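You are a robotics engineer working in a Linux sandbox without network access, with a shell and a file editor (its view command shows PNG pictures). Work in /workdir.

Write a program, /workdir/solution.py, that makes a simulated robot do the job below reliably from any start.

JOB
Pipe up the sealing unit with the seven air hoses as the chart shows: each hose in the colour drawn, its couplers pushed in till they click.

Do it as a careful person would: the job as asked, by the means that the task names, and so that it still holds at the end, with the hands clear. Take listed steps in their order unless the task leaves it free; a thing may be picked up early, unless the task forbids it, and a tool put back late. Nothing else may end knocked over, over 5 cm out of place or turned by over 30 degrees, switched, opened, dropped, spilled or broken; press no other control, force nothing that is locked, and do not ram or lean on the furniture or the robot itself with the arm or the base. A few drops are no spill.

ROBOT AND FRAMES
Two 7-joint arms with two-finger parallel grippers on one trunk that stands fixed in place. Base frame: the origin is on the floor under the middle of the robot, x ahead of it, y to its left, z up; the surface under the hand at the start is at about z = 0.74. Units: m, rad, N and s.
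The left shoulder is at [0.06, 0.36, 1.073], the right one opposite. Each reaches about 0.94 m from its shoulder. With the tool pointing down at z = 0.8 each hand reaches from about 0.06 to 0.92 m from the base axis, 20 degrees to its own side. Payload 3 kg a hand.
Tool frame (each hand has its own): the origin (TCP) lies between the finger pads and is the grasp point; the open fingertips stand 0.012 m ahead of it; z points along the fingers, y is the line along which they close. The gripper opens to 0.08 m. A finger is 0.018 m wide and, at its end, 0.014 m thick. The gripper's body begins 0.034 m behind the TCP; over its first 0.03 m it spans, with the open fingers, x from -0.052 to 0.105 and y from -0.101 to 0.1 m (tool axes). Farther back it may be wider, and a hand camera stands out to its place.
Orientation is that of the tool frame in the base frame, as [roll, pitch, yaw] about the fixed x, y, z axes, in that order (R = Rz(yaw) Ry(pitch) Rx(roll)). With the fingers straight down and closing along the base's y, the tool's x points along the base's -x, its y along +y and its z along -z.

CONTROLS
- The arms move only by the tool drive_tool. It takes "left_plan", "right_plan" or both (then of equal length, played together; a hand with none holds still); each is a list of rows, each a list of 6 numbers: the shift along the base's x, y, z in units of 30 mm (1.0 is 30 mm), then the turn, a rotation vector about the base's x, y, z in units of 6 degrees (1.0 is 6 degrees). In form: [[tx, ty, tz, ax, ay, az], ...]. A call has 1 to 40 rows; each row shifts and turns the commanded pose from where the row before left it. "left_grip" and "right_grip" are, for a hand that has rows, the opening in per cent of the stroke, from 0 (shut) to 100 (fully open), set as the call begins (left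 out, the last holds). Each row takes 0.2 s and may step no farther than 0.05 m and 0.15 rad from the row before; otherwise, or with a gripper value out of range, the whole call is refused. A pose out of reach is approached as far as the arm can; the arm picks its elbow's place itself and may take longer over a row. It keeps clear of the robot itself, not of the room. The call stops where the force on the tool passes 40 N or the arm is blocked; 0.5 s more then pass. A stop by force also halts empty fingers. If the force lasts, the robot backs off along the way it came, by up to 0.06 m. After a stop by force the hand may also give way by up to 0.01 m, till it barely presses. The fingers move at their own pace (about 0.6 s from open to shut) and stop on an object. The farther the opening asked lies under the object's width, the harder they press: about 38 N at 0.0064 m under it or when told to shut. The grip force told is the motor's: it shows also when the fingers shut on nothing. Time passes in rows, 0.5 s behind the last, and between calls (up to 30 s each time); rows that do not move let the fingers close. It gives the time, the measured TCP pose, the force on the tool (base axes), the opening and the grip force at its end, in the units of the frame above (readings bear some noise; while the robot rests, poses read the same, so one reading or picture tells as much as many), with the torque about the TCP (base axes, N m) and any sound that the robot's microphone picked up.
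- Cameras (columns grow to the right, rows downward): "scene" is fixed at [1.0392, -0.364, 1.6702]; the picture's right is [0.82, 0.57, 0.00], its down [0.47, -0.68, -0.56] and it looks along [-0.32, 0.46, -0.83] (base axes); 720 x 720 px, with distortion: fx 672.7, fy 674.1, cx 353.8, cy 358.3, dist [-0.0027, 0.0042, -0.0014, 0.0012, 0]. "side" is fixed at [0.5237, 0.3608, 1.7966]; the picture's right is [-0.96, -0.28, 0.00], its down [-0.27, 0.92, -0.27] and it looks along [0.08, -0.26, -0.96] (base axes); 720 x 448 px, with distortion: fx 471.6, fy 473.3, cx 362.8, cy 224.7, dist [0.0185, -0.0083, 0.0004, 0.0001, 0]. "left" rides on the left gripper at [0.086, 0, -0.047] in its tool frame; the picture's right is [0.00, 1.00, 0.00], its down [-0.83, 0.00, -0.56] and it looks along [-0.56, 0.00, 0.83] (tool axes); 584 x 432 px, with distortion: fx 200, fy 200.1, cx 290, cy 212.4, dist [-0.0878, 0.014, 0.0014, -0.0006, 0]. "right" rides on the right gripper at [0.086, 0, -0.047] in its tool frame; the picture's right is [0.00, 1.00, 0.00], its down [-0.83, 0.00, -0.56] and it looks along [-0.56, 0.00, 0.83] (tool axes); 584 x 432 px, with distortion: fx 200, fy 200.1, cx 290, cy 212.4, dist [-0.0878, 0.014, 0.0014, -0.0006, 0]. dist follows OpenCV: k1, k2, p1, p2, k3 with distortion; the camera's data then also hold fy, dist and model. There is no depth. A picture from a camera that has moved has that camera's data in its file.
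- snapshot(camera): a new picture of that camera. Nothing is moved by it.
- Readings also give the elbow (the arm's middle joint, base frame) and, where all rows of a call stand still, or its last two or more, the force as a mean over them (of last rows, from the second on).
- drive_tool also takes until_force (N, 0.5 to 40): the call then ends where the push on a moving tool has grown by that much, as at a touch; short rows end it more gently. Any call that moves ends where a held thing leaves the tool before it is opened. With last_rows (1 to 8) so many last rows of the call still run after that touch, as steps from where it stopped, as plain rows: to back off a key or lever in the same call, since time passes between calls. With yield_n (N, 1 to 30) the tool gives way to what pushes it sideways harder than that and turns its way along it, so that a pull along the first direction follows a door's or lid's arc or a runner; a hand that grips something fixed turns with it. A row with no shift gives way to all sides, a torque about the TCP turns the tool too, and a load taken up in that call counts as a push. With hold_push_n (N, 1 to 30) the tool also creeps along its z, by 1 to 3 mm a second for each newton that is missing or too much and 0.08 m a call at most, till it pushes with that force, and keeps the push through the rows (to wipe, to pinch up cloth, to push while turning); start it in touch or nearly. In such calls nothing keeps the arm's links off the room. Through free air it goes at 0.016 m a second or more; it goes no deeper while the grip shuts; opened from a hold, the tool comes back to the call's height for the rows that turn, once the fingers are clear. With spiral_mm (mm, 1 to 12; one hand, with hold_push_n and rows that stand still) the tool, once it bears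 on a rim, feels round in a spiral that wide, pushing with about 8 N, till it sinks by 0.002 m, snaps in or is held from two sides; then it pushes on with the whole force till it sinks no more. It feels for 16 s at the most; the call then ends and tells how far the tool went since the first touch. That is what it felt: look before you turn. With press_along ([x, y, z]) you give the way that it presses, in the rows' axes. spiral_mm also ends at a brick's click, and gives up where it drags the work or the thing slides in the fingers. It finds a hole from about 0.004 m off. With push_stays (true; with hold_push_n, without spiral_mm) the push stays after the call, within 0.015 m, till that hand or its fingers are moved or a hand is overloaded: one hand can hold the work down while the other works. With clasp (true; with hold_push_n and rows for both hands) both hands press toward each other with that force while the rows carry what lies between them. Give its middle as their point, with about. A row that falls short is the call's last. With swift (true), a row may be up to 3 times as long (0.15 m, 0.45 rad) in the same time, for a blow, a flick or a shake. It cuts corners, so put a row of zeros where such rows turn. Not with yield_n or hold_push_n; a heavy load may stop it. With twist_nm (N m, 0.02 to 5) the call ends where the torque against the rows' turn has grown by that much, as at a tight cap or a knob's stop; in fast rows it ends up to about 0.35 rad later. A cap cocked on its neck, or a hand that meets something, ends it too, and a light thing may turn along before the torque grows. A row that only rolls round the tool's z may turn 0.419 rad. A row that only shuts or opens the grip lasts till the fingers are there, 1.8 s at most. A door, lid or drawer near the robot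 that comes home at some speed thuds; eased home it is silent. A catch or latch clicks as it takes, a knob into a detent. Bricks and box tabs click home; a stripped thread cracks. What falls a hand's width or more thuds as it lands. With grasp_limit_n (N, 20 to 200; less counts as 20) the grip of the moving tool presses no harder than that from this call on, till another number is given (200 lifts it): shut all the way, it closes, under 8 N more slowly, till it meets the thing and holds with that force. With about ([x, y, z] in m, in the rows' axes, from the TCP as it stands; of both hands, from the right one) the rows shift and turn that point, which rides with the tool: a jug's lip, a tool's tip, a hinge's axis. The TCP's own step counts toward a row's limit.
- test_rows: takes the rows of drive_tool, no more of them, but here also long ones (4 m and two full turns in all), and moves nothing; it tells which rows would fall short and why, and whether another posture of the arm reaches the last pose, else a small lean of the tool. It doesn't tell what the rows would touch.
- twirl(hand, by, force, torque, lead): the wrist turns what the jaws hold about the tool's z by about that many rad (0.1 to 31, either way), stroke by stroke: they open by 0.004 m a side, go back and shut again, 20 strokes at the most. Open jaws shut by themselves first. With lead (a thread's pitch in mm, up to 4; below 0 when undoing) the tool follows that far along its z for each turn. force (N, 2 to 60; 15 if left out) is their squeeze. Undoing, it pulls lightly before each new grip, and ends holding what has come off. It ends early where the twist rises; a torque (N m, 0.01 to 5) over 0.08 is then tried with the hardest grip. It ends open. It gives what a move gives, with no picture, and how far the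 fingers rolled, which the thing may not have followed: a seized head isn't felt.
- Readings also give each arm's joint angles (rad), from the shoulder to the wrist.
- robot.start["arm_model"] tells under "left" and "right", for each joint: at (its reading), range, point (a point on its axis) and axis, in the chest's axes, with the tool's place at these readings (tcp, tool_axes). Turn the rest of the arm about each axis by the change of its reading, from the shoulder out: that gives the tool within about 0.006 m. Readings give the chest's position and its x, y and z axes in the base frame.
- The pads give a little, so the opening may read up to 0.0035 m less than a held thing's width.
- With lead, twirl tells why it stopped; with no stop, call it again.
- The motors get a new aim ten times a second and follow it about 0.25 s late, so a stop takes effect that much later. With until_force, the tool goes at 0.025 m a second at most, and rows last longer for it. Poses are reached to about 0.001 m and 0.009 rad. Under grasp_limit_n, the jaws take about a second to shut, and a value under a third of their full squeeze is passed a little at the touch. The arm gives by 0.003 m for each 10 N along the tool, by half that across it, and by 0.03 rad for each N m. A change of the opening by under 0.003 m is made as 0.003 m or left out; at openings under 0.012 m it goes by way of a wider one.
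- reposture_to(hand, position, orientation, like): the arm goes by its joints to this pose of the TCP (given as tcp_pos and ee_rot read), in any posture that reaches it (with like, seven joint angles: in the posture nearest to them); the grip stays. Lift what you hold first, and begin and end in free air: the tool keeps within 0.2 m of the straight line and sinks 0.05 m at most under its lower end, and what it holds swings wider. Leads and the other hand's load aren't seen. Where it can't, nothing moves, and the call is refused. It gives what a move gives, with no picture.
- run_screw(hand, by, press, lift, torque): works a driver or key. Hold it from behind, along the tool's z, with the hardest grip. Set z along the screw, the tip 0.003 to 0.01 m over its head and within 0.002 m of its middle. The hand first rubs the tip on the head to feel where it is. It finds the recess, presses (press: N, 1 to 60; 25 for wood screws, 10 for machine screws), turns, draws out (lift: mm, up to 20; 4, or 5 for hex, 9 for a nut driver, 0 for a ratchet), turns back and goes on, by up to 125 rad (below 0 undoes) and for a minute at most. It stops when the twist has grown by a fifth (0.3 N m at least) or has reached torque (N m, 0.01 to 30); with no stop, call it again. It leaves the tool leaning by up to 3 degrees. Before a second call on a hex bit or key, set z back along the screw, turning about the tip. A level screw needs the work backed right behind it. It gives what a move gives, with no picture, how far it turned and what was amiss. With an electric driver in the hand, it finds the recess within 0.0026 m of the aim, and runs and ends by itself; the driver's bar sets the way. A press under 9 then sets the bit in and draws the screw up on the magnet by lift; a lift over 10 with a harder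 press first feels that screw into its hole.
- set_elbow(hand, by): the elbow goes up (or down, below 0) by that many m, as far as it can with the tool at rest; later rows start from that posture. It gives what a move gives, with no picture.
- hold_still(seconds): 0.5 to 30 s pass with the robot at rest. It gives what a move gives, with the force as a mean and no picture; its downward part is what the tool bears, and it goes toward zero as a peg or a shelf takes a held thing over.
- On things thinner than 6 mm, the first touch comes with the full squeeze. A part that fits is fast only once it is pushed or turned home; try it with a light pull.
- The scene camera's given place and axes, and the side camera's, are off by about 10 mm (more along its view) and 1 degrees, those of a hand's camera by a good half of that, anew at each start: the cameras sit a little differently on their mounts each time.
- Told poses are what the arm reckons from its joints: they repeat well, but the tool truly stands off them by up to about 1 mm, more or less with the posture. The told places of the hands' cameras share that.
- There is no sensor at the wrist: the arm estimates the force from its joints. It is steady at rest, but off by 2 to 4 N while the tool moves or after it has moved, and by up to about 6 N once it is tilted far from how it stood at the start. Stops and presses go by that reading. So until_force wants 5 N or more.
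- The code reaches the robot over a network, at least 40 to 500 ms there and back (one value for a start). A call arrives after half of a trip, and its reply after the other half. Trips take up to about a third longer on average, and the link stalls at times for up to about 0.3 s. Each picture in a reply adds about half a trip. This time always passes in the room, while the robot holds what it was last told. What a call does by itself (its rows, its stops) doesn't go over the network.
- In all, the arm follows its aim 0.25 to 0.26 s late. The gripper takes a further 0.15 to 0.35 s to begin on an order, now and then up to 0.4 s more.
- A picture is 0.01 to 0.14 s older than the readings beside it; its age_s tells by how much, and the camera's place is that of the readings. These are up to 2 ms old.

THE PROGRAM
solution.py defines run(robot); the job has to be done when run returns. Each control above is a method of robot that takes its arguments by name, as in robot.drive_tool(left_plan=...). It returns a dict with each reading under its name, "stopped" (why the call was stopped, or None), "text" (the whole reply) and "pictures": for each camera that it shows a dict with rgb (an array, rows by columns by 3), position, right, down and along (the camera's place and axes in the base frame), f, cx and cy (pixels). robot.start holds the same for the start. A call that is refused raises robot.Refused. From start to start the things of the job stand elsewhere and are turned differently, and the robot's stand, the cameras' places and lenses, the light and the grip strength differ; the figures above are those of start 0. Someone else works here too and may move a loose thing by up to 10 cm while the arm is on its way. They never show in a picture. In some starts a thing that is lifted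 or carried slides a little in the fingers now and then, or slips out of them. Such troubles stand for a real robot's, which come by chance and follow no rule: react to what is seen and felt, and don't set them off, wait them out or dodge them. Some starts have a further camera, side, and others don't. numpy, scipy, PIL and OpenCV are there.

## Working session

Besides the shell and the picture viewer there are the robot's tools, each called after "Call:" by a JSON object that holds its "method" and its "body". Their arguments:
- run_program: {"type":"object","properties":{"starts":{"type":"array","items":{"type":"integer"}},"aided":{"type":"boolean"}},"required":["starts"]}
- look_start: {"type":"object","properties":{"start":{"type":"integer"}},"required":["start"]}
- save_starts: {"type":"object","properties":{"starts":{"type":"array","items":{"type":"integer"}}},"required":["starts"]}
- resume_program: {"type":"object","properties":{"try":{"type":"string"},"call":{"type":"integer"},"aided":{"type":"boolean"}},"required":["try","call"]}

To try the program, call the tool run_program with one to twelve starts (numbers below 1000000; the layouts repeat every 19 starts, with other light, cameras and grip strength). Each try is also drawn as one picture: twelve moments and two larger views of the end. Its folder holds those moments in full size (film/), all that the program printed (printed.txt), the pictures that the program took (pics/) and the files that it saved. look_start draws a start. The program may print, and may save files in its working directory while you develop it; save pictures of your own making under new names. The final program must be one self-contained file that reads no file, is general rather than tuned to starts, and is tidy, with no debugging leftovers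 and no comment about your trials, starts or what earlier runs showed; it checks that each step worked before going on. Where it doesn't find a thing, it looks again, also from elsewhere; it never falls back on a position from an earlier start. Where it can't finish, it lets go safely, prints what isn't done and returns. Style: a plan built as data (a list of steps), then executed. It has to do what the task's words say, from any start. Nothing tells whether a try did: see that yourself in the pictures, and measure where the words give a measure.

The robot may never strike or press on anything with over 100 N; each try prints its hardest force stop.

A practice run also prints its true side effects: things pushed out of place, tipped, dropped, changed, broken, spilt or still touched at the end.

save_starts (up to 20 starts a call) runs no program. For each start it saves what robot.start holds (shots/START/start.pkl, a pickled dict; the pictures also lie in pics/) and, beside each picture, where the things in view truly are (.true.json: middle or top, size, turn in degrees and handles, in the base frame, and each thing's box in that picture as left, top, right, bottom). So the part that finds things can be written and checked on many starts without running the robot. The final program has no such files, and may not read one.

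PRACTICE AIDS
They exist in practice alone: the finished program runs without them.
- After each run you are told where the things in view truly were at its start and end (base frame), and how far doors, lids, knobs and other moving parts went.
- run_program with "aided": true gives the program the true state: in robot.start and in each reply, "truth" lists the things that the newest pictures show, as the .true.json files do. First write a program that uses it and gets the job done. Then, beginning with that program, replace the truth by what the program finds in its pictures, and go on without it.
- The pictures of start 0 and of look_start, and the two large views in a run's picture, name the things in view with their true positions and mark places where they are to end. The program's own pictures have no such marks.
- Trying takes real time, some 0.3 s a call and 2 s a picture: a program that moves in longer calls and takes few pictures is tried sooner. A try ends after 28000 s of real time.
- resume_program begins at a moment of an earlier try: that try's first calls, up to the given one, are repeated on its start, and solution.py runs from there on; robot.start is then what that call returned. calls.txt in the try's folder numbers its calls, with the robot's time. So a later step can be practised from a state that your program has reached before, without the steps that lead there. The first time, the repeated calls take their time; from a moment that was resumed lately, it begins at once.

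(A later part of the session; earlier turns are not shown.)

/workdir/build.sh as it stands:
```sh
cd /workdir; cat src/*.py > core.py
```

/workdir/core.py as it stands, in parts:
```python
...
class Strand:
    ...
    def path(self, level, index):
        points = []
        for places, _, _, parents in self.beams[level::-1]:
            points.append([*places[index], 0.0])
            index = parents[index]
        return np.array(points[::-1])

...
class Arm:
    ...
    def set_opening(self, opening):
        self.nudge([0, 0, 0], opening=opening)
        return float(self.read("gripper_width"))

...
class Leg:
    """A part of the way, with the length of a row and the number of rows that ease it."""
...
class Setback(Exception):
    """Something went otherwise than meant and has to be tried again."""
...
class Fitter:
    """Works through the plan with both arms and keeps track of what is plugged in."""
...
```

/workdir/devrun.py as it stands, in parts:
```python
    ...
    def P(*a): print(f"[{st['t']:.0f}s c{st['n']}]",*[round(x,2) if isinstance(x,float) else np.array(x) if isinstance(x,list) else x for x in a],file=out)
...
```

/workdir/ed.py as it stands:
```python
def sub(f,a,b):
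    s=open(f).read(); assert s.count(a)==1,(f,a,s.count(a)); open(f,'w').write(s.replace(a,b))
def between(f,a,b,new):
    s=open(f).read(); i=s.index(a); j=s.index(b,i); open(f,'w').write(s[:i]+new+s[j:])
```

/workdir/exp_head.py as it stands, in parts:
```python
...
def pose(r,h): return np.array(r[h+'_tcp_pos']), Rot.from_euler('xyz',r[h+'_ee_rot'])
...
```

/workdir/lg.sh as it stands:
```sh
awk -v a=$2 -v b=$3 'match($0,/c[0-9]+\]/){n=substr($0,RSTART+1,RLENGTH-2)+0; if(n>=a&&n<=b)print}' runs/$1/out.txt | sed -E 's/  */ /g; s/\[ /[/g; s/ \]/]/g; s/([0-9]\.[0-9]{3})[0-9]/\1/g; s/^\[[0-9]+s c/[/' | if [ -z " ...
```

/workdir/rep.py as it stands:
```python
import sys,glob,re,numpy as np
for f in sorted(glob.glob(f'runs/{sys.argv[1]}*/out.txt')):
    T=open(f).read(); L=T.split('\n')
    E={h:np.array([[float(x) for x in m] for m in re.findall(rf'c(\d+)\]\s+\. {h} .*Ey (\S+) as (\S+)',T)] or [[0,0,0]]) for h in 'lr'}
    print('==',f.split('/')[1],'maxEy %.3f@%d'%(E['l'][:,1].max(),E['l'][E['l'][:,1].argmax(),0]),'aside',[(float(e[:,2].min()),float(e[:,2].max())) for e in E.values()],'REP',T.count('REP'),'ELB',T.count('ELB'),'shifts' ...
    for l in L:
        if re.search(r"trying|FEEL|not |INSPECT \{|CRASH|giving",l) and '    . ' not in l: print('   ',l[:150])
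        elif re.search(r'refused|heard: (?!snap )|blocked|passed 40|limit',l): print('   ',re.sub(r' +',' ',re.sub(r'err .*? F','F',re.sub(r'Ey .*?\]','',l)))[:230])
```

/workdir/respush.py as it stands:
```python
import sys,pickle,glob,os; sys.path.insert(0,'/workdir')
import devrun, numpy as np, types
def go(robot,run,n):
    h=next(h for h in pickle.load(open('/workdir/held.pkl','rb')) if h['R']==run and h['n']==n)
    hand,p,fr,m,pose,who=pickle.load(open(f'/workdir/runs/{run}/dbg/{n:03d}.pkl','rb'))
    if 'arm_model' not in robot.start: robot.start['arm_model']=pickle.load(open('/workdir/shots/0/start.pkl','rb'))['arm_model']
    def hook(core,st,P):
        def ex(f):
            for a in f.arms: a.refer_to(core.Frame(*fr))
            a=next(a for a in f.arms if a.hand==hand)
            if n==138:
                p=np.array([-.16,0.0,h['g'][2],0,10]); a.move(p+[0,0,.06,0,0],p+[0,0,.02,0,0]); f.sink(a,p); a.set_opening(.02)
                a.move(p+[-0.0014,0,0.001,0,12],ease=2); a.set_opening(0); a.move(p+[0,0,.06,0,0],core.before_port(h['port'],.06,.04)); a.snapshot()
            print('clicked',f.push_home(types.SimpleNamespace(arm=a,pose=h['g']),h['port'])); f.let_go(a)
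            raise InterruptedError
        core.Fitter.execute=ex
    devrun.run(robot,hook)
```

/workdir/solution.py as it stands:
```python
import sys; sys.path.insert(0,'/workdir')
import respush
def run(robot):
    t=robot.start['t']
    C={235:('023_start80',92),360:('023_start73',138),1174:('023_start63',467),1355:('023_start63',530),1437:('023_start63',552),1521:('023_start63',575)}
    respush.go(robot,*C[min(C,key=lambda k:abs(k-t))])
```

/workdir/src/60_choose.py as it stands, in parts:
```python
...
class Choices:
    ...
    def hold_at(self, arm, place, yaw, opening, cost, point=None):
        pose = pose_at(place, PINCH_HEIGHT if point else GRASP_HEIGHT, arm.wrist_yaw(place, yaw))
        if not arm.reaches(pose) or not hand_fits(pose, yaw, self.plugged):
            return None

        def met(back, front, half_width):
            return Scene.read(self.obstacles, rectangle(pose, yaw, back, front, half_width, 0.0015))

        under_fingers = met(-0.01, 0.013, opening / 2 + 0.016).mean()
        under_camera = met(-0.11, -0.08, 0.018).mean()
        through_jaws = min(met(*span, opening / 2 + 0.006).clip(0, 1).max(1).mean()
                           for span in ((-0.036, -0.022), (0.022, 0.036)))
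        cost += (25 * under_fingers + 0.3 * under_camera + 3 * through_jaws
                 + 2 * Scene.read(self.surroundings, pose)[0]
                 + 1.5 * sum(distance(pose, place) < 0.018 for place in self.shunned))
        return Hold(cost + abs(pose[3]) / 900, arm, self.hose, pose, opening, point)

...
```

View /workdir/v/a.jpg

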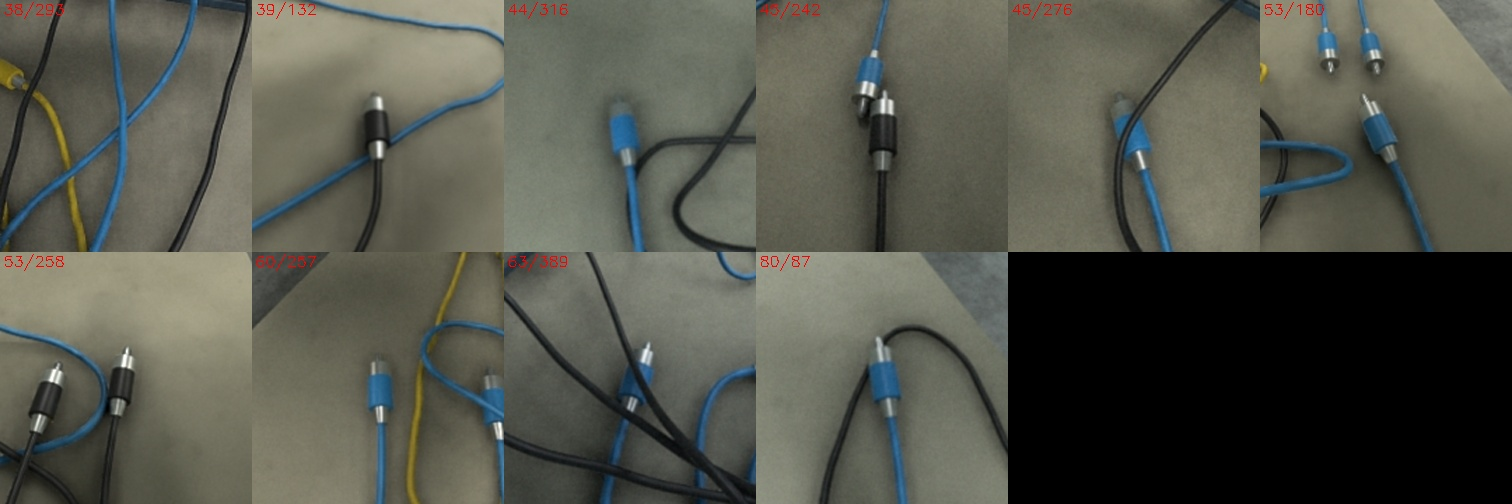

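```bash
cd /workdir && python3 - <<'E'
from ed import *
f='src/60_choose.py'
sub(f,'''        through_jaws = min(met(*span, opening / 2 + 0.006).clip(0, 1).max(1).mean()
                           for span in ((-0.036, -0.022), (0.022, 0.036)))
        cost += (25 * under_fingers + 0.3 * under_camera + 3 * through_jaws
''','''        between_jaws = met(-0.01, 0.012, opening / 2 + 0.003).clip(0, 1).max(1).mean()
        through_jaws = min(met(*span, opening / 2 + 0.006).clip(0, 1).max(1).mean()
                           for span in ((-0.036, -0.022), (0.022, 0.036)))
        cost += (25 * under_fingers + 0.3 * under_camera + 4 * between_jaws + 3 * through_jaws
''')
E
sh build.sh; sh lg.sh 023_start60 203 207; grep -h -E '\. [lr] 1 \[.* w 0\.00[0-4]' runs/023_*/out.txt runs/017_*/out.txt | sed -E 's/  */ /g; s/err \[[^]]*\] //; s/Ey .* q \[[^]]*\]//' | cut -c1-130
```

```text
[203] . r 5 [-0.160 -0.461 0.042 25.839 9.969] F [-1. -1.5 0.3] w 0.018 0.2  
[204] . r 10 [-0.159 -0.462 0.013 25.323 10.313] F [-2.5 -0.6 3.8] w 0.018 0.1  
[205] . r 1 [-0.160 -0.462 0.014 25.323 10.313] F [-1.6 -0.2 -1.1] w 0.002 34.9  stopped in row 1 (right hand): the force on the tool passed its limit at 40 N (the readings are from after the stop); the command
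[206] . r 10 [-0.201 -0.254 0.184 25.839 9.797] F [-0.8 -1.8 -0.8] w 0.002 34.5  
[207] . r 19 [-0.201 -0.253 0.258 25.839 9.797] F [-1.7 -1.2 -0.5] w 0.002 35.2  

[285s c107] . l 1 [ -0.0444 0.456 0.014 -15.188 10.0841] F [-1.3 0.1 1.8] w 0.003 26.3  
[440s c163] . r 1 [ -0.099 -0.3357 0.0143 -19.3942 9.683 ] F [2. 0.7 1.6] w 0.003 25.9  
[705s c260] . l 1 [-0.1682 0.4853 0.0145 0.6936 10.3132] F [-2.7 0.1 3.8] w 0.003 26.1  
[163s c70] . r 1 [-0.0377 -0.3655 0.0138 12.5311 9.9695] F [-0.5 0. 0.5] w 0.0026 41.8  
[414s c167] . l 1 [ 0.0091 0.3773 0.0139 -32.2396 9.9695] F [1.1 0.3 4.4] w 0.0026 41.9  
[639s c262] . r 1 [ -0.1383 -0.4578 0.014 -16.1847 10.1986] F [2.5 0.3 1.3] w 0.0026 42.5  
[778s c320] . r 1 [-0.2393 -0.4855 0.014 3.7076 10.3132] F [ 0.9 -1.5 -0.8] w 0.0026 41.6  
[177s c72] . r 1 [ 0.0213 -0.417 0.0141 36.1018 10.0841] F [-0.5 -1.7 1.5] w 0.0024 43.9  
[633s c241] . l 1 [-0.2405 0.2416 0.014 42.3982 10.0841] F [ 0.7 -1.2 1.1] w 0.0024 44.4  
[862s c334] . l 1 [-0.2399 0.2401 0.0136 39.8772 10.0268] F [ 0. -1.4 0.3] w 0.0027 43.3  
[1006s c390] . r 1 [ -0.2888 -0.3927 0.0143 -10.7768 9.683 ] F [-1.3 -0.9 1.2] w 0.0027 44.1  
[133s c52] . l 1 [ -0.2216 0.06 0.0151 -75.6758 10.1986] F [0.2 0.1 3.1] w 0.0028 35.3  
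[532s c205] . r 1 [-0.1601 -0.4627 0.0141 25.3237 10.3132] F [-1.6 -0.2 -1.1] w 0.0028 34.9  stopped in row 1 (right hand): the fo
[794s c298] . r 1 [-0.1728 -0.1925 0.0137 26.6988 9.7976] F [-0.6 -0.6 -0.8] w 0.0028 34.6  
[379s c147] . l 1 [-0.1364 0.2924 0.0142 26.8126 10.1986] F [-0.2 -1.3 0.5] w 0.0026 37.8  
[534s c205] . l 1 [ 0.0743 0.4396 0.0142 -64.3556 9.9695] F [ 0.8 -1.2 2. ] w 0.0026 37.8  
[680s c261] . r 1 [ -0.1359 -0.4734 0.0138 -11.0193 9.9122] F [-0.1 0.5 1.5] w 0.0026 37.8  
[737s c282] . r 1 [ -0.2485 -0.4852 0.0138 -18.9834 10.3132] F [0.5 0.7 1.3] w 0.0029 37.2  
[928s c355] . l 1 [ -0.1506 0.0723 0.0141 -26.8841 10.0841] F [ 0.8 -1.4 0.2] w 0.0026 37.6  
[930s c357] . l 1 [ -0.1957 0.0829 0.0997 -26.4258 9.9122] F [ 0. -2.7 -1.6] w 0.0026 37.8  
[1053s c412] . l 1 [-0.262 0.2169 0.014 22.7446 9.9122] F [ 1.2 -1.7 0.6] w 0.0026 38.0  
[1137s c451] . l 1 [ -0.0892 0.0128 0.0166 -20.467 10.1986] F [-0.6 -1.5 4.4] w 0.0029 37.8  
[1140s c453] . l 1 [ -0.0796 0.003 0.1 -50.5473 10.1986] F [ 0.6 -1. -0.7] w 0.0026 38.3  
[1238s c488] . l 1 [-0.2361 0.4186 0.0142 1.0295 10.0841] F [ 0.6 -2.1 1.1] w 0.0026 37.8  
[299s c109] . l 1 [ -0.0463 0.4557 0.0138 -14.6198 9.9122] F [0.1 0. 2.3] w 0.0025 43.5  
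[566s c204] . r 1 [-0.0899 -0.3372 0.0138 5.5357 9.8549] F [-0.2 2.2 1.1] w 0.0025 42.9  
[760s c272] . r 1 [-0.0183 -0.3313 0.0139 25.4174 10.3132] F [-0.3 2.1 1.2] w 0.0025 42.7  
[921s c331] . r 1 [-0.0872 -0.4823 0.0138 17.6251 9.9122] F [-0.3 1.4 1. ] w 0.0028 43.3  
[1064s c380] . l 1 [ -0.2212 0.0664 0.0135 -87.1563 10.1986] F [ 0.2 -1.1 1.7] w 0.0025 43.0  
[174s c74] . r 1 [ -0.1477 -0.309 0.014 -15.481 9.9122] F [-0.4 0. 0.2] w 0.0029 34.8  
[546s c215] . l 1 [ -0.0374 0.3723 0.0137 -11.8778 10.0841] F [-1.1 -1.9 0.4] w 0.0026 34.6  
[784s c310] . r 1 [ -0.1354 -0.4269 0.014 -23.1013 9.9695] F [ 0.6 -0.2 0.3] w 0.0029 35.2  
[689s c268] . l 1 [-0.1553 -0.0111 0.0138 34.0151 10.1986] F [0.1 1.4 1.4] w 0.003 33.9  
[77s c30] . l 1 [-0.035 0.3722 0.0139 -4.7474 10.0841] F [-0.1 -2.3 5.1] w 0.0029 26.0 
[516s c188] . r 1 [-0.0144 -0.4557 0.0142 3.8467 10.0268] F [ 3.2 -0.9 -1.2] w 0.0031 26.4 
[572s c208] . r 1 [-0.0233 -0.3656 0.0142 19.1447 10.1986] F [ 1.8 -0.8 1.5] w 0.0029 26.1 
[680s c246] . l 1 [ -0.2161 0.055 0.0138 -79.8049 9.9122] F [1.9 1.6 1.3] w 0.0031 25.7 
[683s c248] . l 1 [ -0.2283 0.0952 0.1003 -80.0913 10.1986] F [ 0.6 -0.4 0.7] w 0.0031 26.1 
[251s c86] . r 1 [ -0.166 -0.088 0.0139 -81.5482 9.9122] F [ 0.2 0.9 -0.3] w 0.0027 39.0 
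[253s c88] . r 1 [ -0.1573 -0.1323 0.1003 -81.4909 10.3132] F [-2.2 0.1 -2.2] w 0.0027 39.2 
[462s c164] . r 1 [ -0.2552 -0.3333 0.0149 -38.5191 9.9122] F [-0.4 -0.6 1.1] w 0.0027 38.5 
[735s c263] . r 1 [ -0.2581 -0.4561 0.0142 -31.2425 10.3132] F [-0.9 0.5 -0.3] w 0.0027 38.9 
[456s c168] . r 1 [-0.1606 -0.4623 0.014 26.1792 10.0841] F [0.3 0. 3.5] w 0.0024 39.9 
[219s c69] . l 1 [-0.058 0.4855 0.0137 -6.4682 10.1986] F [0.5 1.4 0.9] w 0.0031 26.0 
[609s c194] . r 1 [-0.1401 -0.3464 0.0142 18.0434 10.0841] F [-0.2 -1. 4.2] w 0.0031 26.4 
[790s c249] . r 1 [-0.0805 -0.4527 0.0141 -4.771 9.7976] F [-0.7 0.3 3.2] w 0.0031 25.8 
[445s c134] . l 1 [ -0.146 0.264 0.0145 -68.1806 9.9122] F [ 1.2 -1.1 -1.4] w 0.0029 30.7 
[630s c189] . l 1 [ 0.0711 0.4162 0.0141 68.7669 9.9122] F [ 0.4 -0.7 -0.2] w 0.0029 31.0 
[925s c281] . r 1 [ -0.1359 -0.4747 0.0139 -14.3667 9.9122] F [ 1.1 -1. 1.5] w 0.003 31.1 
[270s c98] . r 1 [-0.044 -0.3116 0.0137 -0.1093 10.0841] F [1.3 0.2 1.6] w 0.0032 22.9 
[643s c225] . l 1 [-0.0756 0.4331 0.0136 -0.0411 9.683 ] F [ 1.5 1.7 -1.1] w 0.0032 23.0 
[841s c295] . l 1 [ -0.2256 0.0387 0.0138 -33.9709 10.1986] F [ 1.3 1.1 -2.8] w 0.0032 22.9 
[272s c99] . l 1 [ -0.0437 0.4538 0.0142 -15.8225 10.0268] F [1.6 0.8 0.4] w 0.0027 30.0 
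[421s c153] . r 1 [-0.0892 -0.3379 0.0141 -1.009 9.5684] F [-0.2 1.8 0.5] w 0.0027 29.7 
[396s c133] . l 1 [ -0.0714 0.4132 0.0136 -43.4368 10.4278] F [ 0. -0.1 0.3] w 0.0028 43.1 
[547s c187] . r 1 [ -0.0748 -0.3536 0.0146 -11.5122 9.8549] F [-1.5 2. 2. ] w 0.0026 43.1 
[861s c299] . r 1 [-0.1588 -0.4174 0.0149 -0.7406 10.0268] F [-0.7 0.2 1. ] w 0.0024 42.2 
[917s c319] . r 1 [-0.2326 -0.4799 0.0139 1.2754 9.683 ] F [0.1 1.4 0.8] w 0.0028 43.1 
```

```bash
cd /workdir && cat > sol_drop.py <<'E'
import sys,os; sys.path.insert(0,'/workdir')
import devrun, numpy as np, itertools
def run(robot):
    seed=int(os.getcwd().split('start')[-1]); rng=np.random.default_rng(seed)
    def hook(core,st,P):
        g0=core.Fitter.glances
        core.Fitter.glances=lambda f: itertools.islice(g0(f),1+seed%6,None)
        c0=core.Fitter.carry; left=[4]
        def carry(f,arm,*legs):
            if left[0] and arm.pose[2]<.03 and rng.random()<.3:
                left[0]-=1
                pts=[arm.pose]+[w for l in legs for w in l.waypoints]; own=[i for i,l in enumerate(legs) for w in l.waypoints]
                d=np.r_[0,np.cumsum(np.linalg.norm(np.diff(np.array(pts)[:,:3],axis=0),axis=1))]; s=rng.uniform(.03,d[-1]); k=np.searchsorted(d,s)-1
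                p=pts[k]+(pts[k+1]-pts[k])*(s-d[k])/(d[k+1]-d[k]); i=own[k]
                c0(f,arm,*legs[:i],core.Leg([w for w,o in zip(pts[1:k+1],own) if o==i]+[p],legs[i].step,legs[i].ease))
                P('DROP not held at',p); arm.set_opening(.03); arm.set_opening(0)
                raise core.Setback('the hose slipped out of the fingers')
            return c0(f,arm,*legs)
        core.Fitter.carry=carry
        st['until']=3500
    devrun.run(robot,hook)
E
cp sol_drop.py solution.py
```

```text
(no output)
```

Call:
{"method": "run_program", "body": {"starts": [101,102,105,107,110,112]}}

```text
start 101: the program ran to its end; ended at 3078 s after 798 calls; force stops 9, the hardest at 40 N; side effects: none; picture: runs/032_start101/film.png
truly, at the start (base frame, m): black air hose middle [0.485, 0.323, 0.743]; black coupler middle [0.449, 0.201, 0.747], turned -1.0 degrees; black coupler middle [0.494, 0.196, 0.747], turned 153.0 degrees; blue air hose middle [0.479, -0.369, 0.743]; blue coupler middle [0.474, -0.257, 0.747], turned -173.0 degrees; blue coupler middle [0.518, -0.245, 0.747], turned 55.0 degrees; black air hose middle [0.715, 0.272, 0.743]; black coupler middle [0.621, 0.186, 0.747], turned -33.0 degrees; black coupler middle [0.656, 0.159, 0.747], turned 119.0 degrees; blue air hose middle [0.631, 0.123, 0.743]; blue coupler middle [0.634, 0.04, 0.747], turned 40.0 degrees; blue coupler middle [0.67, 0.013, 0.747], turned 133.0 degrees; yellow air hose middle [0.472, -0.097, 0.743]; yellow coupler middle [0.458, 0.028, 0.747], turned 123.0 degrees; yellow coupler middle [0.503, 0.025, 0.747], turned 150.0 degrees; black air hose middle [0.553, -0.522, 0.744]
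truly, at the end (base frame, m): black air hose middle [0.577, 0.013, 0.772]; black coupler middle [0.698, 0.045, 0.782], turned -81.0 degrees; black coupler middle [0.698, -0.01, 0.782], turned 92.0 degrees; blue air hose middle [0.48, -0.368, 0.743]; blue coupler middle [0.474, -0.257, 0.747], turned -170.0 degrees; blue coupler middle [0.523, -0.244, 0.747], turned -170.0 degrees; black air hose middle [0.546, 0.226, 0.743]; black coupler middle [0.472, 0.127, 0.747], turned -7.0 degrees; black coupler middle [0.535, 0.092, 0.747], turned 154.0 degrees; blue air hose middle [0.581, -0.004, 0.744]; blue coupler middle [0.644, -0.048, 0.747], turned -86.0 degrees; blue coupler middle [0.688, -0.069, 0.747], turned -68.0 degrees; yellow air hose middle [0.476, -0.096, 0.743]; yellow coupler middle [0.458, 0.029, 0.747], turned 128.0 degrees; yellow coupler middle [0.515, 0.029, 0.747], turned 170.0 degrees; black air hose middle [0.549, -0.516, 0.743]
plugged 3

start 102: the program ran to its end; ended at 1576 s after 611 calls; force stops 0; side effects: none; picture: runs/032_start102/film.png
truly, at the start (base frame, m): black air hose middle [0.553, 0.334, 0.743]; black coupler middle [0.584, 0.212, 0.747], turned 32.0 degrees; black coupler middle [0.627, 0.229, 0.747], turned -174.0 degrees; blue air hose middle [0.521, -0.203, 0.743]; blue coupler middle [0.468, -0.088, 0.747], turned 19.0 degrees; blue coupler middle [0.512, -0.076, 0.747], turned 173.0 degrees; black air hose middle [0.679, 0.437, 0.743]; black coupler middle [0.641, 0.316, 0.747], turned -1.0 degrees; black coupler middle [0.685, 0.31, 0.747], turned 152.0 degrees; blue air hose middle [0.501, 0.451, 0.744]; blue coupler middle [0.551, 0.339, 0.747], turned 22.0 degrees; blue coupler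 middle [0.589, 0.357, 0.747], turned 68.0 degrees; yellow air hose middle [0.485, 0.008, 0.743]; yellow coupler middle [0.486, 0.108, 0.747], turned -178.0 degrees; yellow coupler middle [0.53, 0.12, 0.747], turned -174.0 degrees; black air hose middle [0.701, -0.121, 0.743]
truly, at the end (base frame, m): black air hose middle [0.636, 0.226, 0.759]; black coupler middle [0.748, 0.335, 0.782], turned -91.0 degrees; black coupler middle [0.747, 0.131, 0.782], turned -96.0 degrees; blue air hose middle [0.649, 0.232, 0.765]; blue coupler middle [0.748, 0.1, 0.782], turned 91.0 degrees; blue coupler middle [0.748, 0.37, 0.782], turned 91.0 degrees; black air hose middle [0.701, 0.152, 0.77]; black coupler middle [0.747, 0.19, 0.782], turned 90.0 degrees; black coupler middle [0.748, 0.245, 0.782], turned -95.0 degrees; blue air hose middle [0.658, 0.221, 0.766]; blue coupler middle [0.747, 0.161, 0.783], turned 87.0 degrees; blue coupler middle [0.748, 0.28, 0.782], turned 89.0 degrees; yellow air hose middle [0.646, -0.04, 0.766]; yellow coupler middle [0.748, -0.15, 0.782], turned -89.0 degrees; yellow coupler middle [0.747, 0.069, 0.782], turned -100.0 degrees; black air hose middle [0.632, -0.029, 0.77]
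plugged 14

start 105: the program ran to its end; ended at 951 s after 378 calls; force stops 0; side effects: none; picture: runs/032_start105/film.png
truly, at the start (base frame, m): black air hose middle [0.446, 0.367, 0.742]; black coupler middle [0.477, 0.244, 0.747], turned -156.0 degrees; black coupler middle [0.518, 0.263, 0.747], turned -156.0 degrees; blue air hose middle [0.524, -0.322, 0.744]; blue coupler middle [0.468, -0.209, 0.747], turned 36.0 degrees; blue coupler middle [0.509, -0.196, 0.747], turned 10.0 degrees; black air hose middle [0.569, 0.247, 0.744]; black coupler middle [0.602, 0.124, 0.747], turned -158.0 degrees; black coupler middle [0.644, 0.144, 0.747], turned -157.0 degrees; blue air hose middle [0.554, 0.361, 0.743]; blue coupler middle [0.577, 0.237, 0.747], turned 33.0 degrees; blue coupler middle [0.619, 0.254, 0.747], turned -176.0 degrees; yellow air hose middle [0.549, -0.1, 0.743]; yellow coupler middle [0.604, 0.013, 0.747], turned 134.0 degrees; yellow coupler middle [0.642, -0.011, 0.747], turned 138.0 degrees; black air hose middle [0.56, -0.209, 0.743]
truly, at the end (base frame, m): black air hose middle [0.635, 0.14, 0.767]; black coupler middle [0.748, 0.235, 0.782], turned -90.0 degrees; black coupler middle [0.747, 0.031, 0.783], turned -78.0 degrees; blue air hose middle [0.632, 0.136, 0.771]; blue coupler middle [0.748, 0.06, 0.782], turned -89.0 degrees; blue coupler middle [0.748, 0.18, 0.782], turned 90.0 degrees; black air hose middle [0.638, 0.125, 0.761]; black coupler middle [0.748, 0.145, 0.782], turned -91.0 degrees; black coupler middle [0.747, 0.091, 0.782], turned 89.0 degrees; blue air hose middle [0.661, 0.136, 0.774]; blue coupler middle [0.748, 0.27, 0.782], turned -94.0 degrees; blue coupler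 middle [0.748, 0.0, 0.782], turned 90.0 degrees; yellow air hose middle [0.639, -0.136, 0.78]; yellow coupler middle [0.748, -0.25, 0.782], turned 18.0 degrees; yellow coupler middle [0.748, -0.03, 0.782], turned -74.0 degrees; black air hose middle [0.635, -0.126, 0.773]
plugged 14

start 107: the program ran to its end; ended at 1531 s after 554 calls; force stops 5, the hardest at 43 N; side effects: none; picture: runs/032_start107/film.png
truly, at the start (base frame, m): black air hose middle [0.451, 0.145, 0.743]; black coupler middle [0.457, 0.02, 0.747], turned 15.0 degrees; black coupler middle [0.501, 0.029, 0.747], turned -178.0 degrees; blue air hose middle [0.367, -0.4, 0.743]; blue coupler middle [0.368, -0.274, 0.747], turned 79.0 degrees; blue coupler middle [0.412, -0.282, 0.747], turned 120.0 degrees; black air hose middle [0.604, 0.26, 0.743]; black coupler middle [0.573, 0.137, 0.747], turned 2.0 degrees; black coupler middle [0.618, 0.134, 0.747], turned 155.0 degrees; blue air hose middle [0.379, 0.205, 0.743]; blue coupler middle [0.397, 0.079, 0.747], turned 165.0 degrees; blue coupler middle [0.44, 0.094, 0.747], turned 54.0 degrees; yellow air hose middle [0.437, -0.196, 0.743]; yellow coupler middle [0.473, -0.099, 0.747], turned 168.0 degrees; yellow coupler middle [0.518, -0.099, 0.747], turned 166.0 degrees; black air hose middle [0.462, -0.335, 0.743]
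truly, at the end (base frame, m): black air hose middle [0.534, 0.042, 0.773]; black coupler middle [0.648, 0.045, 0.782], turned 88.0 degrees; black coupler middle [0.647, -0.009, 0.783], turned 73.0 degrees; blue air hose middle [0.549, 0.039, 0.783]; blue coupler middle [0.648, -0.1, 0.782], turned -53.0 degrees; blue coupler middle [0.648, 0.17, 0.782], turned 90.0 degrees; black air hose middle [0.536, 0.033, 0.764]; black coupler middle [0.648, -0.069, 0.782], turned -103.0 degrees; black coupler middle [0.648, 0.135, 0.782], turned 90.0 degrees; blue air hose middle [0.53, 0.032, 0.769]; blue coupler middle [0.648, 0.08, 0.782], turned -82.0 degrees; blue coupler middle [0.647, -0.039, 0.783], turned 65.0 degrees; yellow air hose middle [0.555, -0.242, 0.776]; yellow coupler middle [0.648, -0.35, 0.782], turned 90.0 degrees; yellow coupler middle [0.648, -0.13, 0.782], turned -88.0 degrees; black air hose middle [0.534, -0.225, 0.771]
plugged 14

start 110: the program ran to its end; ended at 1936 s after 666 calls; force stops 0; side effects: air black hose a on the floor; air black hose b on the floor; picture: runs/032_start110/film.png
truly, at the start (base frame, m): black air hose middle [0.514, 0.289, 0.743]; black coupler middle [0.472, 0.17, 0.747], turned -4.0 degrees; black coupler middle [0.516, 0.162, 0.747], turned 150.0 degrees; blue air hose middle [0.486, -0.401, 0.743]; blue coupler middle [0.482, -0.275, 0.747], turned 166.0 degrees; blue coupler middle [0.526, -0.281, 0.747], turned 93.0 degrees; black air hose middle [0.697, 0.142, 0.744]; black coupler middle [0.626, 0.04, 0.747], turned -25.0 degrees; black coupler middle [0.665, 0.018, 0.747], turned 146.0 degrees; blue air hose middle [0.643, 0.101, 0.743]; blue coupler middle [0.572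, -0.004, 0.747], turned 124.0 degrees; blue coupler middle [0.613, -0.022, 0.747], turned 127.0 degrees; yellow air hose middle [0.522, -0.194, 0.743]; yellow coupler middle [0.561, -0.099, 0.747], turned 168.0 degrees; yellow coupler middle [0.606, -0.099, 0.747], turned 150.0 degrees; black air hose middle [0.592, -0.293, 0.743]
truly, at the end (base frame, m): black air hose middle [0.268, 0.142, 0.009]; black coupler middle [0.18, 0.264, 0.007], turned -130.0 degrees; black coupler middle [0.418, 0.116, 0.007], turned 60.0 degrees; blue air hose middle [0.628, -0.215, 0.771]; blue coupler middle [0.748, -0.245, 0.782], turned -89.0 degrees; blue coupler middle [0.748, -0.19, 0.782], turned 110.0 degrees; black air hose middle [0.63, 0.01, 0.764]; black coupler middle [0.748, 0.045, 0.782], turned -90.0 degrees; black coupler middle [0.747, -0.009, 0.782], turned -77.0 degrees; blue air hose middle [0.63, 0.04, 0.769]; blue coupler middle [0.748, 0.08, 0.782], turned -92.0 degrees; blue coupler middle [0.747, -0.04, 0.783], turned 53.0 degrees; yellow air hose middle [0.648, -0.24, 0.776]; yellow coupler middle [0.748, -0.35, 0.782], turned 179.0 degrees; yellow coupler middle [0.747, -0.13, 0.782], turned 90.0 degrees; black air hose middle [0.636, -0.22, 0.772]
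plugged 12

start 112: the program ran to its end; ended at 1264 s after 451 calls; force stops 1, the hardest at 40 N; side effects: none; picture: runs/032_start112/film.png
truly, at the start (base frame, m): black air hose middle [0.635, 0.253, 0.743]; black coupler middle [0.611, 0.13, 0.747], turned 2.0 degrees; black coupler middle [0.656, 0.13, 0.747], turned 164.0 degrees; blue air hose middle [0.631, -0.203, 0.743]; blue coupler middle [0.57, -0.092, 0.747], turned 162.0 degrees; blue coupler middle [0.612, -0.077, 0.747], turned -174.0 degrees; black air hose middle [0.627, 0.385, 0.743]; black coupler middle [0.652, 0.26, 0.747], turned 27.0 degrees; black coupler middle [0.693, 0.277, 0.747], turned 175.0 degrees; blue air hose middle [0.528, 0.354, 0.743]; blue coupler middle [0.539, 0.228, 0.747], turned 163.0 degrees; blue coupler middle [0.583, 0.24, 0.747], turned 162.0 degrees; yellow air hose middle [0.516, -0.056, 0.743]; yellow coupler middle [0.537, 0.069, 0.747], turned 107.0 degrees; yellow coupler middle [0.579, 0.054, 0.747], turned 135.0 degrees; black air hose middle [0.668, -0.181, 0.745]
truly, at the end (base frame, m): black air hose middle [0.635, 0.188, 0.764]; black coupler middle [0.748, 0.285, 0.782], turned -89.0 degrees; black coupler middle [0.747, 0.081, 0.782], turned -96.0 degrees; blue air hose middle [0.628, -0.067, 0.768]; blue coupler middle [0.748, -0.095, 0.782], turned -90.0 degrees; blue coupler middle [0.747, -0.04, 0.783], turned -127.0 degrees; black air hose middle [0.628, 0.161, 0.757]; black coupler middle [0.747, 0.141, 0.783], turned 51.0 degrees; black coupler middle [0.748, 0.195, 0.782], turned -96.0 degrees; blue air hose middle [0.634, 0.182, 0.772]; blue coupler middle [0.748, 0.11, 0.782], turned -90.0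 degrees; blue coupler middle [0.748, 0.23, 0.782], turned 90.0 degrees; yellow air hose middle [0.643, -0.092, 0.766]; yellow coupler middle [0.748, -0.2, 0.782], turned -90.0 degrees; yellow coupler middle [0.747, 0.02, 0.782], turned -83.0 degrees; black air hose middle [0.629, -0.064, 0.762]
plugged 14
```

```bash
cd /workdir; python3 rep.py 032 | grep -v "slipped out"
```

```text
== 032_start101 maxEy 0.509@336 aside [(-0.086, 0.081), (-0.117, 0.071)] REP 28 ELB 0 shifts 19 pushes 3 [3078s c792] END 3 cpu 1461.78
    [101s c44] trying again: something lies under the fingers
    [156s c57] trying again: something lies under the fingers
    [204s c70] trying again: something lies under the fingers
    [263s c83] trying again: something lies under the fingers
    [316s c97] . r 10 [-0.2387 -0.3706 0.0194 85.9423 9.7403] F [ 0.9 -3.1 0.4] w 0.0139 0.2 stopped in row 8 (right hand): the force on the tool passed its limit at 40 N (the readings are from after the stop); the commande
    [316s c97] trying again: something lies under the fingers
    [354s c108] trying again: the hose does not lie as it seemed to
    [411s c120] trying again: something lies under the fingers
    [542s c152] trying again: something lies under the fingers
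    [597s c165] trying again: something lies under the fingers
    [651s c178] . r 10 [ -0.2405 -0.3506 0.0196 -89.6226 9.7976] F [ 1.8 -0.3 0.5] w 0.0144 0.0 stopped in row 9 (right hand): the force on the tool passed its limit at 40 N (the readings are from after the stop); the commande
    [651s c178] trying again: something lies under the fingers
    [700s c191] trying again: something lies under the fingers
    [793s c222] . r 10 [ -0.1844 -0.2918 0.0194 -84.3514 9.9122] F [0. 0. 0.8] w 0.0234 0.0 stopped in row 9 (right hand): the force on the tool passed its limit at 40 N (the readings are from after the stop); the commande
    [793s c222] trying again: something lies under the fingers
    [814s c229] trying again: something lies under the fingers
    [837s c236] . r 10 [ -0.2349 -0.1363 0.0192 -71.7463 9.9122] F [ 0.2 -0.5 0.7] w 0.0143 0.9 stopped in row 8 (right hand): the force on the tool passed its limit at 40 N (the readings are from after the stop); the commande
    [837s c236] trying again: something lies under the fingers
    [863s c244] trying again: something lies under the fingers
    [888s c252] trying again: something lies under the fingers
    [910s c259] . r 10 [ -0.2343 -0.134 0.0196 -65.0427 10.0268] F [ 1.2 -0.8 -1.1] w 0.0143 0.1 stopped in row 9 (right hand): the force on the tool passed its limit at 40 N (the readings are from after the stop); the commande
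    [910s c259] trying again: something lies under the fingers
    [931s c266] . r 10 [ -0.1928 -0.2555 0.0193 -46.4216 9.8549] F [ 1.1 -0.6 -0.6] w 0.0192 0.2 stopped in row 8 (right hand): the force on the tool passed its limit at 40 N (the readings are from after the stop); the commande
    [931s c266] trying again: something lies under the fingers
    [952s c274] . r 10 [ -0.1843 -0.2925 0.0195 -83.893 10.0841] F [-0.6 -1.3 -0.4] w 0.0234 0.1 stopped in row 9 (right hand): the force on the tool passed its limit at 40 N (the readings are from after the stop); the commande
    [952s c274] trying again: something lies under the fingers
    [1119s c327] DROP not held at [ -0.111   0.425   0.089 -30.075  10.   ]
    [1168s c343] trying again: something lies under the fingers
    [1214s c354] trying again: the hose does not lie as it seemed to
    [1342s c385] trying again: something lies under the fingers
    [1451s c416] trying again: something lies under the fingers
    [1552s c446] trying again: the hose does not lie as it seemed to
    [1611s c459] . r 10 [-0.2504 0.099 0.0193 84.4526 10.0268] F [-0.9 -1.2 0.5] w 0.0222 0.1 stopped in row 9 (right hand): the force on the tool passed its limit at 40 N (the readings are from after the stop); the commande
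    [1611s c459] trying again: something lies under the fingers
    [1651s c470] trying again: the hose does not lie as it seemed to
    [1699s c480] trying again: the hose does not lie as it seemed to
    [1785s c498] DROP not held at [ -0.14    0.334   0.167 -51.493  10.   ]
    [1825s c511] trying again: the hose does not lie as it seemed to
    [1876s c522] trying again: the hose does not lie as it seemed to
    [1932s c533] trying again: the hose does not lie as it seemed to
    [2058s c563] trying again: the hose does not lie as it seemed to
    [2112s c574] trying again: the hose does not lie as it seemed to
    [2237s c602] trying again: the hose does not lie as it seemed to
    [2289s c614] trying again: something lies under the fingers
    [2334s c626] trying again: the hose does not lie as it seemed to
    [2389s c636] trying again: the hose does not lie as it seemed to
    [2447s c647] trying again: the hose does not lie as it seemed to
    [2501s c658] trying again: the hose does not lie as it seemed to
    [2557s c668] trying again: the hose does not lie as it seemed to
    [2626s c681] trying again: something lies under the fingers
    [2673s c693] trying again: the hose does not lie as it seemed to
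    [2726s c705] trying again: something lies under the fingers
    [2771s c717] trying again: the hose does not lie as it seemed to
    [2823s c727] trying again: the hose does not lie as it seemed to
    [2885s c740] trying again: something lies under the fingers
    [2928s c753] trying again: something lies under the fingers
    [2984s c766] trying again: something lies under the fingers
    [3039s c780] . r 10 [-0.1637 -0.5384 0.0196 23.6618 9.7976] F [ 0.5 -1.9 -2.3] w 0.0184 0.0 stopped in row 8 (right hand): the force on the tool passed its limit at 40 N (the readings are from after the stop); the commande
    [3039s c780] trying again: something lies under the fingers
    [3072s c791] trying again: the hose does not lie as it seemed to
    [3078s c792] not done: blue hose from 2 to B1
    [3078s c792] not done: black hose from 3 to A2
    [3078s c792] not done: blue hose from 4 to A1
    [3078s c792] not done: yellow hose from 5 to T
    [3078s c792] not done: black hose from 6 to C2
    [3078s c792] not done: blue hose from 7 to C1
== 032_start102 maxEy 0.384@238 aside [(-0.068, 0.109), (-0.099, 0.087)] REP 9 ELB 0 shifts 9 pushes 18 [1576s c610] END 14 cpu 321.75
    [90s c37] DROP not held at [-0.145  0.46   0.492  0.    10.   ]
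    [92s c38] . l 1 [-0.1455 0.4598 0.4911 -0.099 9.9122] F [ 0. -1.3 -1.7] w 0.0298 0.0 heard: thud
    [179s c71] DROP not held at [-0.134  0.19   0.139  8.422 10.   ]
    [180s c72] . l 1 [-0.1332 0.1901 0.1388 8.6206 10.0268] F [ 0.7 -1.2 -0.8] w 0.0298 0.1 heard: thud
    [394s c152] DROP not held at [-0.212  0.272  0.08  73.668  9.994]
    [509s c190] . r 4 [-0.0155 -0.0899 0.0487 0.1724 9.3965] F [-24.6 -5.4 6.9] w 0.0131 40.4 heard: snap
    [678s c252] trying again: the free end of the black hose from 3 to A2 is not in sight
    [695s c259] trying again: the fingers closed to 0.0 mm
    [719s c271] . l 9 [-0.17 0.2701 0.1305 53.5977 9.9695] F [ 0.2 -0.7 -0.3] w 0.0029 40.4 heard: pop, pop
    [735s c281] INSPECT {'2', '1'}
    [735s c281] FEEL 2
    [743s c285] port 2 is not plugged
    [746s c287] FEEL 1
    [752s c291] port 1 is not plugged
    [757s c295] trying again: the free end of the black hose from 1 to B2 cannot be taken
    [763s c297] trying again: the free end of the black hose from 1 to B2 cannot be taken
    [788s c305] DROP not held at [-0.166  0.088  0.157 -6.395 10.   ]
    [789s c306] . l 1 [-0.1668 0.0877 0.1539 -6.6307 9.683 ] F [-1. -1. -1.4] w 0.0294 0.0 heard: thud
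    [828s c320] . l 11 [ -0.2632 0.0646 0.03 -150.3285 9.9122] F [-1.3 -1.4 0.4] w 0.0026 40.9 heard: pop
    [847s c330] INSPECT {'3'}
    [847s c330] FEEL 3
    [858s c335] port 3 is not plugged
    [878s c343] trying again: something lies under the fingers
    [943s c371] . l 8 [ -0.1362 0.3285 0.218 0.1981 -12.0321] F [ 3.2 -6. -5. ] w 0.08 1.4 heard: pop
    [1007s c396] INSPECT {'2'}
    [1007s c396] FEEL 2
    [1014s c400] port 2 is not plugged
    [1019s c404] trying again: the free end of the blue hose from 2 to B1 is not in sight
    [1062s c416] . l 4 [-0.0142 0.0601 0.0497 -0.6147 7.9068] F [-16. 1.1 8.1] w 0.0128 40.8 heard: snap
    [1142s c443] . l 4 [-0.0152 0.0305 0.0477 -1.0157 7.2193] F [ -9.5 -2.1 -11. ] w 0.0131 40.6 heard: snap
    [1433s c551] . r 4 [-0.015 -0.2502 0.0472 1.2611 7.5057] F [-10.4 -0.3 6.1] w 0.0128 41.0 heard: snap
    [1548s c595] INSPECT {'B1'}
    [1548s c595] FEEL B1
== 032_start105 maxEy 0.416@327 aside [(-0.08, 0.09), (-0.077, 0.057)] REP 5 ELB 0 shifts 3 pushes 14 [950s c374] END 14 cpu 213.46
    [193s c78] DROP not held at [-0.145  0.41   0.509  0.    10.   ]
    [194s c79] . l 1 [-0.1454 0.4091 0.5086 0.2646 9.7976] F [ 1.1 -1.1 0. ] w 0.0299 0.0 heard: thud
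    [277s c112] DROP not held at [-0.086  0.235  0.109  0.    10.   ]
    [278s c113] . l 1 [-0.0862 0.2345 0.1092 -0.0792 10.4278] F [ 0.1 -2.1 -0.8] w 0.0299 0.1 heard: thud
    [376s c157] DROP not held at [ -0.136  -0.264   0.299 -13.974  10.   ]
    [475s c193] DROP not held at [-0.201  0.281  0.12  60.924 10.   ]
    [476s c194] . l 1 [-0.2009 0.2808 0.1203 60.7116 10.1986] F [ 0.9 -0.7 1.1] w 0.0301 0.0 heard: thud
    [766s c299] . r 4 [-0.0144 -0.25 0.0481 1.0745 7.5057] F [-22.7 -0.3 7.1] w 0.0131 30.9 heard: snap
== 032_start107 maxEy 0.587@518 aside [(-0.21, 0.137), (-0.107, 0.064)] REP 15 ELB 2 shifts 7 pushes 17 [1531s c548] END 14 cpu 303.72
    [379s c139] DROP not held at [-0.186  0.248  0.509  0.    10.   ]
    [381s c140] . l 1 [-0.1859 0.2479 0.5093 0.0994 9.7976] F [-0.7 -0.5 -0.3] w 0.0301 0.0 heard: thud
    [478s c172] DROP not held at [-0.11  -0.19   0.125 -2.945 10.   ]
    [479s c173] . r 1 [-0.1105 -0.1907 0.1249 -2.942 9.683 ] F [ 1.3 -1.6 -1. ] w 0.0303 0.1 heard: thud
    [501s c183] DROP not held at [-0.102 -0.215  0.105 -5.61  10.   ]
    [503s c184] . r 1 [-0.1011 -0.2149 0.1053 -5.6349 9.683 ] F [ 0.6 -0.9 -1.1] w 0.0298 0.0 heard: thud
    [529s c195] DROP not held at [ -0.116  -0.2     0.08  -50.593  10.   ]
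    [887s c321] . r 4 [-0.0103 -0.0292 0.0448 -0.0666 7.9068] F [-4.1 -1.7 2.6] w 0.0133 29.3 stopped in row 4 (right hand): the force on the tool passed its limit at 41 N (the readings are from after the stop); the commande
    [908s c332] trying again: no click at port 5
    [965s c347] . r 4 [-0.0095 -0.0283 0.0578 1.3658 1.8908] F [-6.2 -1.5 0.3] w 0.0134 29.0 stopped in row 3 (right hand): the force on the tool passed its limit at 40 N (the readings are from after the stop); the commande
    [971s c351] . r 4 [-0.0093 -0.028 0.0573 0.8501 2.0054] F [-6.1 -2.4 1.2] w 0.0134 29.3 stopped in row 3 (right hand): the force on the tool passed its limit at 43 N (the readings are from after the stop); the commande
    [989s c360] trying again: no click at port 5
    [1006s c365] trying again: the hose does not lie as it seemed to
    [1065s c382] . r 4 [-0.0105 -0.0294 0.0578 -0.8221 5.615 ] F [-7.6 -2.6 5.1] w 0.0133 29.2 stopped in row 2 (right hand): the force on the tool passed its limit at 41 N (the readings are from after the stop); the commande
    [1070s c385] . r 4 [-0.0103 -0.0293 0.0578 -0.5356 5.5004] F [-5.6 -2.2 3. ] w 0.0133 28.9 stopped in row 4 (right hand): the force on the tool passed its limit at 42 N (the readings are from after the stop); the commande
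    [1086s c393] trying again: no click at port 5
    [1151s c417] trying again: the hose does not lie as it seemed to
    [1186s c428] trying again: the hose does not lie as it seemed to
    [1232s c443] trying again: something lies under the fingers
== 032_start110 maxEy 0.477@517 aside [(-0.081, 0.085), (-0.097, 0.091)] REP 7 ELB 0 shifts 3 pushes 12 [1936s c663] END 12 cpu 661.71
    [312s c116] DROP not held at [-0.139  0.076  0.217  0.    10.   ]
    [313s c117] . l 1 [-0.1396 0.0763 0.2177 -0.0964 9.9122] F [-0.5 -0.2 2.6] w 0.0298 0.2 heard: thud
    [375s c137] DROP not held at [-0.167  0.233  0.37   0.    10.   ]
    [377s c138] . l 1 [-0.1675 0.2336 0.3702 -0.211 10.3705] F [-0.6 1.1 0.9] w 0.0298 0.1 heard: thud
    [378s c139] . l 1 [-0.1675 0.2336 0.3701 -0.211 10.3705] F [-0.6 1.1 0.9] w 0.0 29.4 heard: thud, thud
    [425s c156] DROP not held at [-0.106  0.185  0.509  0.    10.   ]
    [427s c157] . l 1 [-0.106 0.1849 0.5086 -0.211 10.0841] F [-1.1 0.1 0.5] w 0.0298 0.0 heard: thud
    [522s c190] DROP not held at [-0.217  0.27   0.065 81.798  9.992]
    [741s c267] . l 4 [-0.0151 0.0598 0.0499 -0.3256 8.1933] F [-16.7 5. 9.1] w 0.0128 38.3 heard: snap
    [1038s c381] trying again: no hose of a wanted colour can be taken
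    [1058s c388] trying again: no hose of a wanted colour can be taken
    [1079s c395] trying again: no hose of a wanted colour can be taken
    [1100s c402] trying again: no hose of a wanted colour can be taken
    [1123s c409] trying again: no hose of a wanted colour can be taken
    [1146s c416] trying again: no hose of a wanted colour can be taken
    [1168s c423] trying again: no hose of a wanted colour can be taken
    [1190s c430] trying again: no hose of a wanted colour can be taken
    [1212s c437] trying again: no hose of a wanted colour can be taken
    [1233s c444] trying again: no hose of a wanted colour can be taken
    [1256s c451] trying again: no hose of a wanted colour can be taken
    [1279s c458] trying again: no hose of a wanted colour can be taken
    [1302s c465] trying again: no hose of a wanted colour can be taken
    [1323s c472] trying again: no hose of a wanted colour can be taken
    [1344s c479] trying again: no hose of a wanted colour can be taken
    [1365s c486] trying again: no hose of a wanted colour can be taken
    [1388s c493] trying again: no hose of a wanted colour can be taken
    [1410s c500] trying again: no hose of a wanted colour can be taken
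    [1431s c507] trying again: no hose of a wanted colour can be taken
    [1452s c514] trying again: no hose of a wanted colour can be taken
    [1475s c522] trying again: no hose of a wanted colour can be taken
    [1496s c529] trying again: no hose of a wanted colour can be taken
    [1519s c536] trying again: no hose of a wanted colour can be taken
    [1543s c543] trying again: no hose of a wanted colour can be taken
    [1565s c550] trying again: no hose of a wanted colour can be taken
    [1586s c557] trying again: no hose of a wanted colour can be taken
    [1609s c564] trying again: no hose of a wanted colour can be taken
    [1630s c571] trying again: no hose of a wanted colour can be taken
    [1653s c578] trying again: no hose of a wanted colour can be taken
    [1677s c585] trying again: no hose of a wanted colour can be taken
    [1700s c592] trying again: no hose of a wanted colour can be taken
    [1722s c599] trying again: no hose of a wanted colour can be taken
    [1744s c606] trying again: no hose of a wanted colour can be taken
    [1765s c613] trying again: no hose of a wanted colour can be taken
    [1786s c620] trying again: no hose of a wanted colour can be taken
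    [1808s c627] trying again: no hose of a wanted colour can be taken
    [1830s c634] trying again: no hose of a wanted colour can be taken
    [1852s c641] trying again: no hose of a wanted colour can be taken
    [1875s c648] trying again: no hose of a wanted colour can be taken
    [1897s c655] trying again: no hose of a wanted colour can be taken
    [1921s c662] trying again: no hose of a wanted colour can be taken
    [1936s c663] not done: black hose from 3 to A2
== 032_start112 maxEy 0.376@1 aside [(-0.071, 0.092), (-0.095, 0.083)] REP 6 ELB 0 shifts 6 pushes 14 [1264s c446] END 14 cpu 252.29
    [116s c46] DROP not held at [-0.102  0.228  0.265  0.    10.   ]
    [118s c47] . l 1 [-0.1016 0.2276 0.2642 -0.3461 9.9122] F [ 0.8 -0.8 0.8] w 0.03 0.2 heard: thud
    [194s c74] trying again: the free end of the black hose from 1 to B2 cannot be taken
    [199s c76] trying again: the free end of the black hose from 1 to B2 cannot be taken
    [226s c84] DROP not held at [-0.15   0.339  0.073 64.369 10.004]
    [345s c127] . l 10 [-0.2527 0.3902 0.014 3.9617 9.9122] F [0.6 0. 1. ] w 0.0168 0.0 stopped in row 10 (left hand): the force on the tool passed its limit at 40 N (the readings are from after the stop); the commande
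    [349s c129] DROP not held at [-0.192  0.197  0.181  4.253 10.   ]
    [458s c164] DROP not held at [-0.101  0.235  0.12   0.29  10.   ]
    [459s c165] . l 1 [-0.1005 0.2348 0.1204 0.6385 10.1986] F [-1. 0. 0.7] w 0.03 0.1 heard: thud
    [539s c193] . l 4 [-0.0159 0.2353 0.0493 -0.2888 9.9122] F [-23.4 -1.8 8.6] w 0.0129 37.0 heard: snap
    [970s c343] . l 4 [-0.0151 0.1798 0.0497 -0.1742 9.683 ] F [-24.6 1.5 8. ] w 0.0129 37.2 heard: snap
```

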